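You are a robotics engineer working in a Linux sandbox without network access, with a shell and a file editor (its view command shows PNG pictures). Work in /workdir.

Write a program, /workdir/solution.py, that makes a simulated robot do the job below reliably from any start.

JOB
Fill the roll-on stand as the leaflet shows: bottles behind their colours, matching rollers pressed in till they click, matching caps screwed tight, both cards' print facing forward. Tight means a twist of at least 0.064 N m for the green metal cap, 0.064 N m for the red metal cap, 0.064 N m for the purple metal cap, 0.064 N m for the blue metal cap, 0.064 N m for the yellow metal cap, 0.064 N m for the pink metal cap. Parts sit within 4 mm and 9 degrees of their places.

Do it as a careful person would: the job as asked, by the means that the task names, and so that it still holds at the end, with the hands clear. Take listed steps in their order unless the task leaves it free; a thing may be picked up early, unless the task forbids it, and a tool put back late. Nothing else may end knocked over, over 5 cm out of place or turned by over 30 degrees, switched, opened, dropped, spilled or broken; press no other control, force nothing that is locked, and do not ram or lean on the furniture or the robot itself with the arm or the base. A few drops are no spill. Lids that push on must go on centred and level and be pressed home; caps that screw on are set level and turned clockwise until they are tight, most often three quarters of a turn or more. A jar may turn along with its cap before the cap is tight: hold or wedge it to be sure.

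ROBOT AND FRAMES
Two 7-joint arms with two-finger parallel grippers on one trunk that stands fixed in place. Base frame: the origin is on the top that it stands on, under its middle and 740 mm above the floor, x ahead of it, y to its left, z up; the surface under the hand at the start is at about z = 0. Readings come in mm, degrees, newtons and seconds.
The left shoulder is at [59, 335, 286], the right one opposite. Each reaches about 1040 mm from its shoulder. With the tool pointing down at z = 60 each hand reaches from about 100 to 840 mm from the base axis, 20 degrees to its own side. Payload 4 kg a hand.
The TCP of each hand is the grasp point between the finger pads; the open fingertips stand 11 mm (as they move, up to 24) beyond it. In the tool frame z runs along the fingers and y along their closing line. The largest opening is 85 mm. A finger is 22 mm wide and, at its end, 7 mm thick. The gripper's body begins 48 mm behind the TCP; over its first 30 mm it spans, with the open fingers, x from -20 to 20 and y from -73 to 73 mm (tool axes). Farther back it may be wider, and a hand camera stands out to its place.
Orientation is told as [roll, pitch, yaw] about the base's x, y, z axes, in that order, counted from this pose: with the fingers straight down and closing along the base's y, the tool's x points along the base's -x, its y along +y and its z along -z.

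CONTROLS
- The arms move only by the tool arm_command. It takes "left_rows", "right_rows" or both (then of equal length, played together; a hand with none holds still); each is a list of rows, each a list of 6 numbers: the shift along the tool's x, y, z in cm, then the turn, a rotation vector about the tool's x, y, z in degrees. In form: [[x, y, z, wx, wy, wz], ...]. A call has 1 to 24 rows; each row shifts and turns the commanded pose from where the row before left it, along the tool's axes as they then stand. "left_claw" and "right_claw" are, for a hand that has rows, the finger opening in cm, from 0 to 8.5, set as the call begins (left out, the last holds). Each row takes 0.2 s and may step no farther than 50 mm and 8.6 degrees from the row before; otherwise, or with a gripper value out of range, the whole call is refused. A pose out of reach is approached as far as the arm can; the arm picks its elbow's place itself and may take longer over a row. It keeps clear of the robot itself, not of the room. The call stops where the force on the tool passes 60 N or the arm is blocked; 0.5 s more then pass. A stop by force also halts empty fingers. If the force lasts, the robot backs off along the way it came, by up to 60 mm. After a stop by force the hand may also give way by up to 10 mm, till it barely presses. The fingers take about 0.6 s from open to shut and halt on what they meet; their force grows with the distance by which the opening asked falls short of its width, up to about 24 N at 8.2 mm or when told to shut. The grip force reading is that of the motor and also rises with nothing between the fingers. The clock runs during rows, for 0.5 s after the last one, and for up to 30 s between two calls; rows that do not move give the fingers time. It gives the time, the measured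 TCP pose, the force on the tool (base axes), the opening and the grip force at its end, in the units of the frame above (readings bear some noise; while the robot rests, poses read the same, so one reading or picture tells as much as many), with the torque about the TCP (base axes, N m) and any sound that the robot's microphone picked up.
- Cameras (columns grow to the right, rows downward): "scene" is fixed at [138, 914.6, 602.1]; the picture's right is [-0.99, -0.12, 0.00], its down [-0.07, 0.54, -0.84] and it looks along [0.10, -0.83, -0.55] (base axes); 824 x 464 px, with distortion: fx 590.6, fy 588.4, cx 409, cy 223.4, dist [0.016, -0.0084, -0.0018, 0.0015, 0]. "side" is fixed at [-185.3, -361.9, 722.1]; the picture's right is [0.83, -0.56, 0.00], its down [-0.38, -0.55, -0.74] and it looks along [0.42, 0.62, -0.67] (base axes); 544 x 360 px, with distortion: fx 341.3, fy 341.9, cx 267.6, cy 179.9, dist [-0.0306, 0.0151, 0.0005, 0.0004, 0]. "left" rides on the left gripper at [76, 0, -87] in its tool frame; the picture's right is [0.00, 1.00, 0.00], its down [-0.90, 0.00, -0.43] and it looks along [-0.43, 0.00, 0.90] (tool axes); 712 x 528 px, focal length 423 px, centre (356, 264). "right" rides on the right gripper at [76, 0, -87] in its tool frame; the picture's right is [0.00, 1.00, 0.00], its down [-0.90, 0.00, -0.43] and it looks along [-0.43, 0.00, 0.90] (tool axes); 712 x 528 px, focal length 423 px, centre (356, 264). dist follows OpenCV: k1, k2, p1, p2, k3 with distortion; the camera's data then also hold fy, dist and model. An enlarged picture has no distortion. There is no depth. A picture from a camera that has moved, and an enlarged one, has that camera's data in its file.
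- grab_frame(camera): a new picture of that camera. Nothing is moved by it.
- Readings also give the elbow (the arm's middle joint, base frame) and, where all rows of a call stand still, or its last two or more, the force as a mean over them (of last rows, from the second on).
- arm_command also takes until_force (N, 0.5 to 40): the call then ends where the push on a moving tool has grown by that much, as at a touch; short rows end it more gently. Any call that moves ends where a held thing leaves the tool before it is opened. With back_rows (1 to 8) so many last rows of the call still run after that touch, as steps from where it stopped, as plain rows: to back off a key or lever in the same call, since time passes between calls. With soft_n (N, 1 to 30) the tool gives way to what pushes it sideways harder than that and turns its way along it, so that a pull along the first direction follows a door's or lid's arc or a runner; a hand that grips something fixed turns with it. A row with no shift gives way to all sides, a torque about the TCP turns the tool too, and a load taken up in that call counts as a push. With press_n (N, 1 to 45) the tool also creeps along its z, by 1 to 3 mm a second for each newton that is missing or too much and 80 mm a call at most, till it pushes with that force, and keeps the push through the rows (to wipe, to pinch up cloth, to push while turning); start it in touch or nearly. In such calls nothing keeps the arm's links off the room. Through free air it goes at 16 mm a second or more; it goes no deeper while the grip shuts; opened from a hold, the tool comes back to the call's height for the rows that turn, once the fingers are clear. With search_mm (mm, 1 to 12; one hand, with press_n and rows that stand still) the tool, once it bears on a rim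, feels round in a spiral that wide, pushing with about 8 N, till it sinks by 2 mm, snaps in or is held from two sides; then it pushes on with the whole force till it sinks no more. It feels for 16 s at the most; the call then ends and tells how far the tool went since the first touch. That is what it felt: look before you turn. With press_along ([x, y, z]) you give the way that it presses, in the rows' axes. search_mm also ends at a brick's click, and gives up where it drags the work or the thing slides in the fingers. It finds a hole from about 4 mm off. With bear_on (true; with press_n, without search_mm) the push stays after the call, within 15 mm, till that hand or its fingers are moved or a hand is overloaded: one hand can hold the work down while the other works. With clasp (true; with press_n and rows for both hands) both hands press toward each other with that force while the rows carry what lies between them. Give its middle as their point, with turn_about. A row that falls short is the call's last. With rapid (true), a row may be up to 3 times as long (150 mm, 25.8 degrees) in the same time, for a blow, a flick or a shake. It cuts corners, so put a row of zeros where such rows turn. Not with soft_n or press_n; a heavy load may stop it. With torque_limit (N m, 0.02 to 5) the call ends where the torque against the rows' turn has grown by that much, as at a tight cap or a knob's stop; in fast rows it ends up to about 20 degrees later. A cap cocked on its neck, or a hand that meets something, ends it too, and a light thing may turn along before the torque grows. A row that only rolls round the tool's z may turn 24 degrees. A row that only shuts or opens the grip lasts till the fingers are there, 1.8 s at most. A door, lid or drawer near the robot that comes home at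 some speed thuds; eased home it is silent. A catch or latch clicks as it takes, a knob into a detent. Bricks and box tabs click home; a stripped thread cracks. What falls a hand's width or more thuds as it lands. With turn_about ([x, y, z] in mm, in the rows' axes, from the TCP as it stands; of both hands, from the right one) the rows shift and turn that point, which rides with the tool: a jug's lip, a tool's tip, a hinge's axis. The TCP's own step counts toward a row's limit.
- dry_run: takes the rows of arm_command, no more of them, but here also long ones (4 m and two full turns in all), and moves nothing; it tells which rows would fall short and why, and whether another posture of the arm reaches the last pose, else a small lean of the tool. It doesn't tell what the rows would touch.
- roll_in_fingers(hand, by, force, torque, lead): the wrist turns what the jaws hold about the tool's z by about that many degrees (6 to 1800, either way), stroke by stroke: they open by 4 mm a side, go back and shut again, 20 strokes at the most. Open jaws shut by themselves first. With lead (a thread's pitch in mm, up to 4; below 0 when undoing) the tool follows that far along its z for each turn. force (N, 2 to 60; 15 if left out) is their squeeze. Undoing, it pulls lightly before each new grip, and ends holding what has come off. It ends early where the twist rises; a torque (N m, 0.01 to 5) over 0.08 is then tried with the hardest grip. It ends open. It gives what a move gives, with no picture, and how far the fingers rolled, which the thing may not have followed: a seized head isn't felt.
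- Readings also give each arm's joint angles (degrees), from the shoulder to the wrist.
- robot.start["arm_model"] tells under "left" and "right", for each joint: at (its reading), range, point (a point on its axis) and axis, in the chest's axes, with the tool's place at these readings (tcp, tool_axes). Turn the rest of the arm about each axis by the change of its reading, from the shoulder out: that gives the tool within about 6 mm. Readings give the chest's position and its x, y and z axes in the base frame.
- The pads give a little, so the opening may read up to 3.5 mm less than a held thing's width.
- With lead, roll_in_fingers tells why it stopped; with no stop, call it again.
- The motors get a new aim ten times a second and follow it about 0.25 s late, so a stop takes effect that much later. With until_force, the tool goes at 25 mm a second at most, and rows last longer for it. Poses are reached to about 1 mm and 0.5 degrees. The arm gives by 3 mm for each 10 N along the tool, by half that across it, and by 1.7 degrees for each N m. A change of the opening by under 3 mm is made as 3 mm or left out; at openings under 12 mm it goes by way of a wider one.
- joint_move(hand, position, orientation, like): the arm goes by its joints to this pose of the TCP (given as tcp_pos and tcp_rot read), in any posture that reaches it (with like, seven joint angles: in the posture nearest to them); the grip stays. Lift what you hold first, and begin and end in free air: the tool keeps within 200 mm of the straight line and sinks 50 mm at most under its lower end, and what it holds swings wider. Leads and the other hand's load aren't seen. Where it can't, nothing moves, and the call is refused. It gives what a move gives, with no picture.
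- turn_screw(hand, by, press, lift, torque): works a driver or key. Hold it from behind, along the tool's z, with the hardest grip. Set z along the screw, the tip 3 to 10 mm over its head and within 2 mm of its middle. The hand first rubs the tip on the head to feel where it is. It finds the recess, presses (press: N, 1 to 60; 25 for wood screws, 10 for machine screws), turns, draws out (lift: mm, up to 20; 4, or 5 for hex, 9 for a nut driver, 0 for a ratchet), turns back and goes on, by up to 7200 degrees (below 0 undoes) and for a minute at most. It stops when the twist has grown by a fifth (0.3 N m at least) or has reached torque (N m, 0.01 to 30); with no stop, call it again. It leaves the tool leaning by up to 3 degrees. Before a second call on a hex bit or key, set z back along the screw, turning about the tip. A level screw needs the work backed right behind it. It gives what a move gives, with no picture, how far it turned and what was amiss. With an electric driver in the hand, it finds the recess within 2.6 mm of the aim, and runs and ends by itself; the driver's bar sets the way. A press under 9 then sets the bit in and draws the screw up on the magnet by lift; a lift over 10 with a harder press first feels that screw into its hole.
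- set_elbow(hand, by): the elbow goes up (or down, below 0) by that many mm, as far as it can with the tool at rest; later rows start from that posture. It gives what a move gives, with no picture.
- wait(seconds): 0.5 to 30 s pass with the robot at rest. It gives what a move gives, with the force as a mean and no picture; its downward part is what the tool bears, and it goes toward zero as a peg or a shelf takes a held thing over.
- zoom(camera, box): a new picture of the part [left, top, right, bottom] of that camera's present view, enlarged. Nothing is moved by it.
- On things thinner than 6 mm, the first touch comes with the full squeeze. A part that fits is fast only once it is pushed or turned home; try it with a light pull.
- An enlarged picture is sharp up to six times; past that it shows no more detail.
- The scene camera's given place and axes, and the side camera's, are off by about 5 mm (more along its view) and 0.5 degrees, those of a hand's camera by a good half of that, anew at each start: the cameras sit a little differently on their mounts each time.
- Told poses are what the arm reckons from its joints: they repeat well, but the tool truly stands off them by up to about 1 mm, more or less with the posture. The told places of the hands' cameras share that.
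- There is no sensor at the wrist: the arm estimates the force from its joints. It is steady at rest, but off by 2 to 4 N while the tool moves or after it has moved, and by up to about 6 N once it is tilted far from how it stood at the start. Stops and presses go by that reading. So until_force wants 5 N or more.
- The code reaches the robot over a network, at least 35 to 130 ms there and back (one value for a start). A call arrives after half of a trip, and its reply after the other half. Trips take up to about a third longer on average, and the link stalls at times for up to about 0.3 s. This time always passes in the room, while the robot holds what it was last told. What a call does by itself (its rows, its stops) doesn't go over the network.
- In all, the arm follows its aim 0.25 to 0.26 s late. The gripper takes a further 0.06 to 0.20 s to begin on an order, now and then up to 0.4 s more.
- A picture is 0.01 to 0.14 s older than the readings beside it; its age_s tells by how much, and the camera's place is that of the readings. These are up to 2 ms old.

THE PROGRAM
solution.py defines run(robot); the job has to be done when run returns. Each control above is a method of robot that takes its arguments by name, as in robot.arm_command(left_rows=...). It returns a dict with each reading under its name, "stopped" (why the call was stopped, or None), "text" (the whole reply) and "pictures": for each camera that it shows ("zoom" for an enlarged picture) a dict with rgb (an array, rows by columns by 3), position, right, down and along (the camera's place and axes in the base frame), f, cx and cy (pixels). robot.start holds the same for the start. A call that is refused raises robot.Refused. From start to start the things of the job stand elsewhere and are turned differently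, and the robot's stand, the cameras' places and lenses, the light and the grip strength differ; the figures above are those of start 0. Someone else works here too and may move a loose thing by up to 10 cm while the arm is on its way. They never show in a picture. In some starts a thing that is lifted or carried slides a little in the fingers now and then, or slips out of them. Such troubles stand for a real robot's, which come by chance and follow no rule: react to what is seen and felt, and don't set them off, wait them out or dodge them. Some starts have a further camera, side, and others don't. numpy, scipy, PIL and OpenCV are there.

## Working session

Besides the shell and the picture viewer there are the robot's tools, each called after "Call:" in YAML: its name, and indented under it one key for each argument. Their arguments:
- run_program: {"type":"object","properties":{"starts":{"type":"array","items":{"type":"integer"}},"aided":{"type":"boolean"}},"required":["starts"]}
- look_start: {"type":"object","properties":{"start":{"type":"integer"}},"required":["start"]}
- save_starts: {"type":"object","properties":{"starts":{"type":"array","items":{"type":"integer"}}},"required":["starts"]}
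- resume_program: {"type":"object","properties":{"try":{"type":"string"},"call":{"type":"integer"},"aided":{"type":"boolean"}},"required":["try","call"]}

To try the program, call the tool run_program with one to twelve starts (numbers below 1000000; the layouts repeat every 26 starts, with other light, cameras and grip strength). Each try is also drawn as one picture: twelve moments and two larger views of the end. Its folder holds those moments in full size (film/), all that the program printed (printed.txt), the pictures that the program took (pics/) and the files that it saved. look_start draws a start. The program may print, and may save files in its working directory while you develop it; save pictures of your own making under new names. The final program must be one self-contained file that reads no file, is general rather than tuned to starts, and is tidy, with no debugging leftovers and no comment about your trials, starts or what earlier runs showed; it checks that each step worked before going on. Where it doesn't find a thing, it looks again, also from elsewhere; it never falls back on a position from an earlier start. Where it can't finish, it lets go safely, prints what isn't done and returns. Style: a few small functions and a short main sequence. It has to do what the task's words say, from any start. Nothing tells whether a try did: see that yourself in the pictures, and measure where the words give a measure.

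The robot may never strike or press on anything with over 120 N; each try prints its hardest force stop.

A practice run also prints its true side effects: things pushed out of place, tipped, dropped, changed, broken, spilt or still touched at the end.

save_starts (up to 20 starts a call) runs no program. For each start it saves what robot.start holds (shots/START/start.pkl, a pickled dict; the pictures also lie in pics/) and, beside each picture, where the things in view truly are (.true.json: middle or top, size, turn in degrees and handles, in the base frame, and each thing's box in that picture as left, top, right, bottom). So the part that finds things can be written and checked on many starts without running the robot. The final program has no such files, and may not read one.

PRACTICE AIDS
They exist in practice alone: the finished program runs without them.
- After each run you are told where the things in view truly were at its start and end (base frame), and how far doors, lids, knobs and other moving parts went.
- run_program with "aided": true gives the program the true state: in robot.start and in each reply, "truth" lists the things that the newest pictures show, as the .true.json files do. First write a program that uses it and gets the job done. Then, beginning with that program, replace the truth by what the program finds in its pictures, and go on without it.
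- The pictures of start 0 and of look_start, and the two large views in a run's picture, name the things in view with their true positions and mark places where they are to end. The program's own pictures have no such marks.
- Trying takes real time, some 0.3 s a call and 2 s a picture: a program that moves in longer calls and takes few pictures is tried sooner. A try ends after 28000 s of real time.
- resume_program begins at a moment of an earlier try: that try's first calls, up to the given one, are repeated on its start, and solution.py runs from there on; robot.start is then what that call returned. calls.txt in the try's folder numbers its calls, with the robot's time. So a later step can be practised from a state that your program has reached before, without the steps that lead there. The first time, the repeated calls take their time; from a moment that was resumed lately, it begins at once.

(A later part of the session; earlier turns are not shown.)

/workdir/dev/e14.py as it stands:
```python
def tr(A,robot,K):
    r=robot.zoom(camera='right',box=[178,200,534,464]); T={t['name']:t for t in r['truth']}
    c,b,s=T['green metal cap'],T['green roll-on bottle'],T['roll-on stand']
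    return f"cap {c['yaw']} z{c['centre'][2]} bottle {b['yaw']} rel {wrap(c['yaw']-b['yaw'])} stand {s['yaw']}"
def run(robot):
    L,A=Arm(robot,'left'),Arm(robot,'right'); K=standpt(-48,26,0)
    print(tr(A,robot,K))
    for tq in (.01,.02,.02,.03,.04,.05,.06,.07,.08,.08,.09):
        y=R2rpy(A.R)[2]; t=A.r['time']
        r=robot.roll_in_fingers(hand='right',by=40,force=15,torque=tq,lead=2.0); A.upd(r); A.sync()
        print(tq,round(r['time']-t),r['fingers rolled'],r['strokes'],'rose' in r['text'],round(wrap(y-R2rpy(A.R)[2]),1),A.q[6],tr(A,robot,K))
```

```bash
cd /workdir && cat dev/e13.py | cut -c1-200; grep -A2 -E "roll(ed|_)|stroke" runs/019_start0/printed.txt | cut -c1-250 | tail -22 | sed 's/e\[0. 0. 0.\]//; s/w28.. gf0..//'; echo; cat dev/e14.py | cut -c1-200 | tail -8; tail -12 runs/020_start0/printed.txt | cut -c1-250
```

```text
def tr(A,robot,K):
    r=robot.zoom(camera='right',box=[178,200,534,464]); T={t['name']:t for t in r['truth']} if isinstance(r['truth'],list) else r['truth']
    print('   ',{k[:14]:(v['centre'],v['yaw'],v['tilt']) for k,v in T.items() if 'green' in k or 'stand' in k})
def run(robot):
    L,A=Arm(robot,'left'),Arm(robot,'right'); K=standpt(-48,26,0)
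    tr(A,robot,K)
    for i in range(10):
        r=robot.roll_in_fingers(hand='right',by=100,force=15,torque=0.1,lead=2.3); A.upd(r); A.sync(); A.show('roll',0); print('   ',A.q[[2,6]], R2rpy(A.R)); tr(A,robot,K)
        if 'rose' in r['text']: break
    for tq in (.1,.14,.2,.3):
        r=robot.roll_in_fingers(hand='right',by=60,force=15,torque=tq,lead=2.3); A.upd(r); A.sync(); A.show(f'roll {tq}',0); print('   ',A.q[[2,6]], R2rpy(A.R)); tr(A,robot,K)
    print({k:v for k,v in r.items() if not k.startswith(('left','right','chest','truth','text'))})
[213.3] roll p[320.  236.6  99.8]  F[-1.3 -0.2  0.3] M[-0.06 -0.33 -0.15]  ['fingers rolled: 100.0', 'strokes: 2']
    [  28.7 -151. ] [-0.7 -0.4 80. ]
    {'roll-on stand': ([299.0, 186.0, 16.0], -85.0, 0), 'green roll-on ': ([321.0, 236.0, 42.0], -89.0, 0), 'green roller i': ([329.0, 337.0, 6.0], -130.0, 90), 'green metal ca': ([321.0, 236.0, 80.0], 30.0, 0)}
[233.4] roll p[320.5 236.1  99.9]  F[-0.1 -0.5 -1.7] M[-0.1  -0.13 -0.09]  ['fingers rolled: 100.0', 'strokes: 2']
    [  23.6 -133.5] [ -1.1  -0.3 100. ]
    {'roll-on stand': ([299.0, 186.0, 16.0], -85.0, 0), 'green roll-on ': ([320.0, 236.0, 42.0], -89.0, 0), 'green roller i': ([329.0, 337.0, 6.0], -130.0, 90), 'green metal ca': ([320.0, 236.0, 80.0], -70.0, 0)}
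[250.8] roll p[320.8 235.7  99.9]  F[-1.1 -0.7 -0.2] M[ 0.12 -0.43 -0.08]  ['fingers rolled: 12.0', 'strokes: 2', 'stopped: the twist at the wrist rose to the torque asked for']
    [  28.8 -154.5] [-0.8 -0.5 76.3]
    {'roll-on stand': ([299.0, 186.0, 16.0], -85.0, 0), 'green roll-on ': ([321.0, 236.0, 42.0], -88.0, 0), 'green roller i': ([329.0, 337.0, 6.0], -130.0, 90), 'green metal ca': ([321.0, 236.0, 80.0], -96.0, 0)}
[268.7] roll 0.1 p[320.9 235.5 100.1]  F[-1.7 -1.5 -0.4] M[ 0.45 -0.28 -0.09]  ['fingers rolled: 18.0', 'strokes: 2', 'stopped: the twist at the wrist rose to the torque asked for']
    [  20.5 -123.8] [ -0.5   0.2 111.1]
    {'roll-on stand': ([291.0, 189.0, 16.0], -95.0, 0), 'green roll-on ': ([321.0, 235.0, 42.0], -96.0, 0), 'green roller i': ([329.0, 337.0, 6.0], -130.0, 90), 'green metal ca': ([321.0, 235.0, 80.0], -106.0, 0)}
[284.8] roll 0.14 p[321.9 235.1 100. ]  F[-0.3 -0.4  0.4] M[-0.05 -0.12 -0.22]  ['fingers rolled: 45.0', 'strokes: 2', 'stopped: the twist at the wrist rose to the torque asked for']
    [  22.  -131.7] [  0.    0.2 102.2]
    {'roll-on stand': ([268.0, 221.0, 16.0], -137.0, 0), 'green roll-on ': ([321.0, 235.0, 42.0], -141.0, 0), 'green roller i': ([329.0, 337.0, 6.0], -130.0, 90), 'green metal ca': ([321.0, 235.0, 80.0], -152.0, 0)}
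[298.6] roll 0.2 p[321.5 235.2 100.1]  F[-1.2 -1.4  1.1] M[ 0.4  -0.21 -0.13]  ['fingers rolled: 60.0', 'strokes: 2']
    [  21.4 -130.7] [  0.1   0.3 103.5]
    {'roll-on stand': ([281.0, 272.0, 16.0], 165.0, 0), 'green roll-on ': ([321.0, 235.0, 42.0], 160.0, 0), 'green roller i': ([335.0, 343.0, 6.0], -130.0, 90), 'green metal ca': ([321.0, 235.0, 80.0], 150.0, 0)}
[311.3] roll 0.3 p[321.4 235.3  99.9]  F[-1.1 -0.9  0. ] M[ 0.18 -0.21 -0.11]  ['fingers rolled: 60.0', 'strokes: 2']
    [  20.8 -130.1] [  0.4   0.4 104.4]
    {'roll-on stand': ([318.0, 290.0, 16.0], 120.0, 0), 'green roll-on ': ([320.0, 235.0, 42.0], 116.0, 0), 'green roller i': ([361.0, 372.0, 6.0], -138.0, 90), 'green metal ca': ([320.0, 235.0, 80.0], 105.0, 0)}
{'stopped': None, 'time': 311.3, 'fingers rolled': 60.0, 'strokes': 2, 'pictures': {}}

    return f"cap {c['yaw']} z{c['centre'][2]} bottle {b['yaw']} rel {wrap(c['yaw']-b['yaw'])} stand {s['yaw']}"
def run(robot):
    L,A=Arm(robot,'left'),Arm(robot,'right'); K=standpt(-48,26,0)
    print(tr(A,robot,K))
    for tq in (.01,.02,.02,.03,.04,.05,.06,.07,.08,.08,.09):
        y=R2rpy(A.R)[2]; t=A.r['time']
        r=robot.roll_in_fingers(hand='right',by=40,force=15,torque=tq,lead=2.0); A.upd(r); A.sync()
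        print(tq,round(r['time']-t),r['fingers rolled'],r['strokes'],'rose' in r['text'],round(wrap(y-R2rpy(A.R)[2]),1),A.q[6],tr(A,robot,K))
cap -70.0 z80.0 bottle -89.0 rel 19.0 stand -85.0
0.01 17 2.0 2 True 5.9 -138.7 cap -78.0 z80.0 bottle -88.0 rel 10.0 stand -85.0
0.02 16 2.0 2 True 6.2 -144.2 cap -86.0 z80.0 bottle -87.0 rel 1.0 stand -85.0
0.02 17 3.0 2 True -37.7 -111.0 cap -92.0 z80.0 bottle -88.0 rel -4.0 stand -85.0
0.03 12 2.0 2 True 7.8 -118.0 cap -99.0 z80.0 bottle -89.0 rel -10.0 stand -86.0
0.04 11 2.0 2 True 9.1 -126.2 cap -108.0 z80.0 bottle -98.0 rel -10.0 stand -97.0
0.05 12 2.0 2 True 9.8 -134.8 cap -118.0 z80.0 bottle -108.0 rel -10.0 stand -107.0
0.06 17 2.0 2 True 10.8 -144.4 cap -130.0 z80.0 bottle -119.0 rel -11.0 stand -117.0
0.07 18 9.0 2 True -29.6 -118.1 cap -136.0 z80.0 bottle -126.0 rel -10.0 stand -124.0
0.08 12 2.0 2 True 10.7 -127.7 cap -148.0 z80.0 bottle -137.0 rel -11.0 stand -136.0
0.08 12 17.0 2 True 18.0 -143.7 cap -165.0 z80.0 bottle -154.0 rel -11.0 stand -152.0
0.09 18 18.0 2 True -27.5 -119.1 cap -173.0 z80.0 bottle -163.0 rel -10.0 stand -158.0
```

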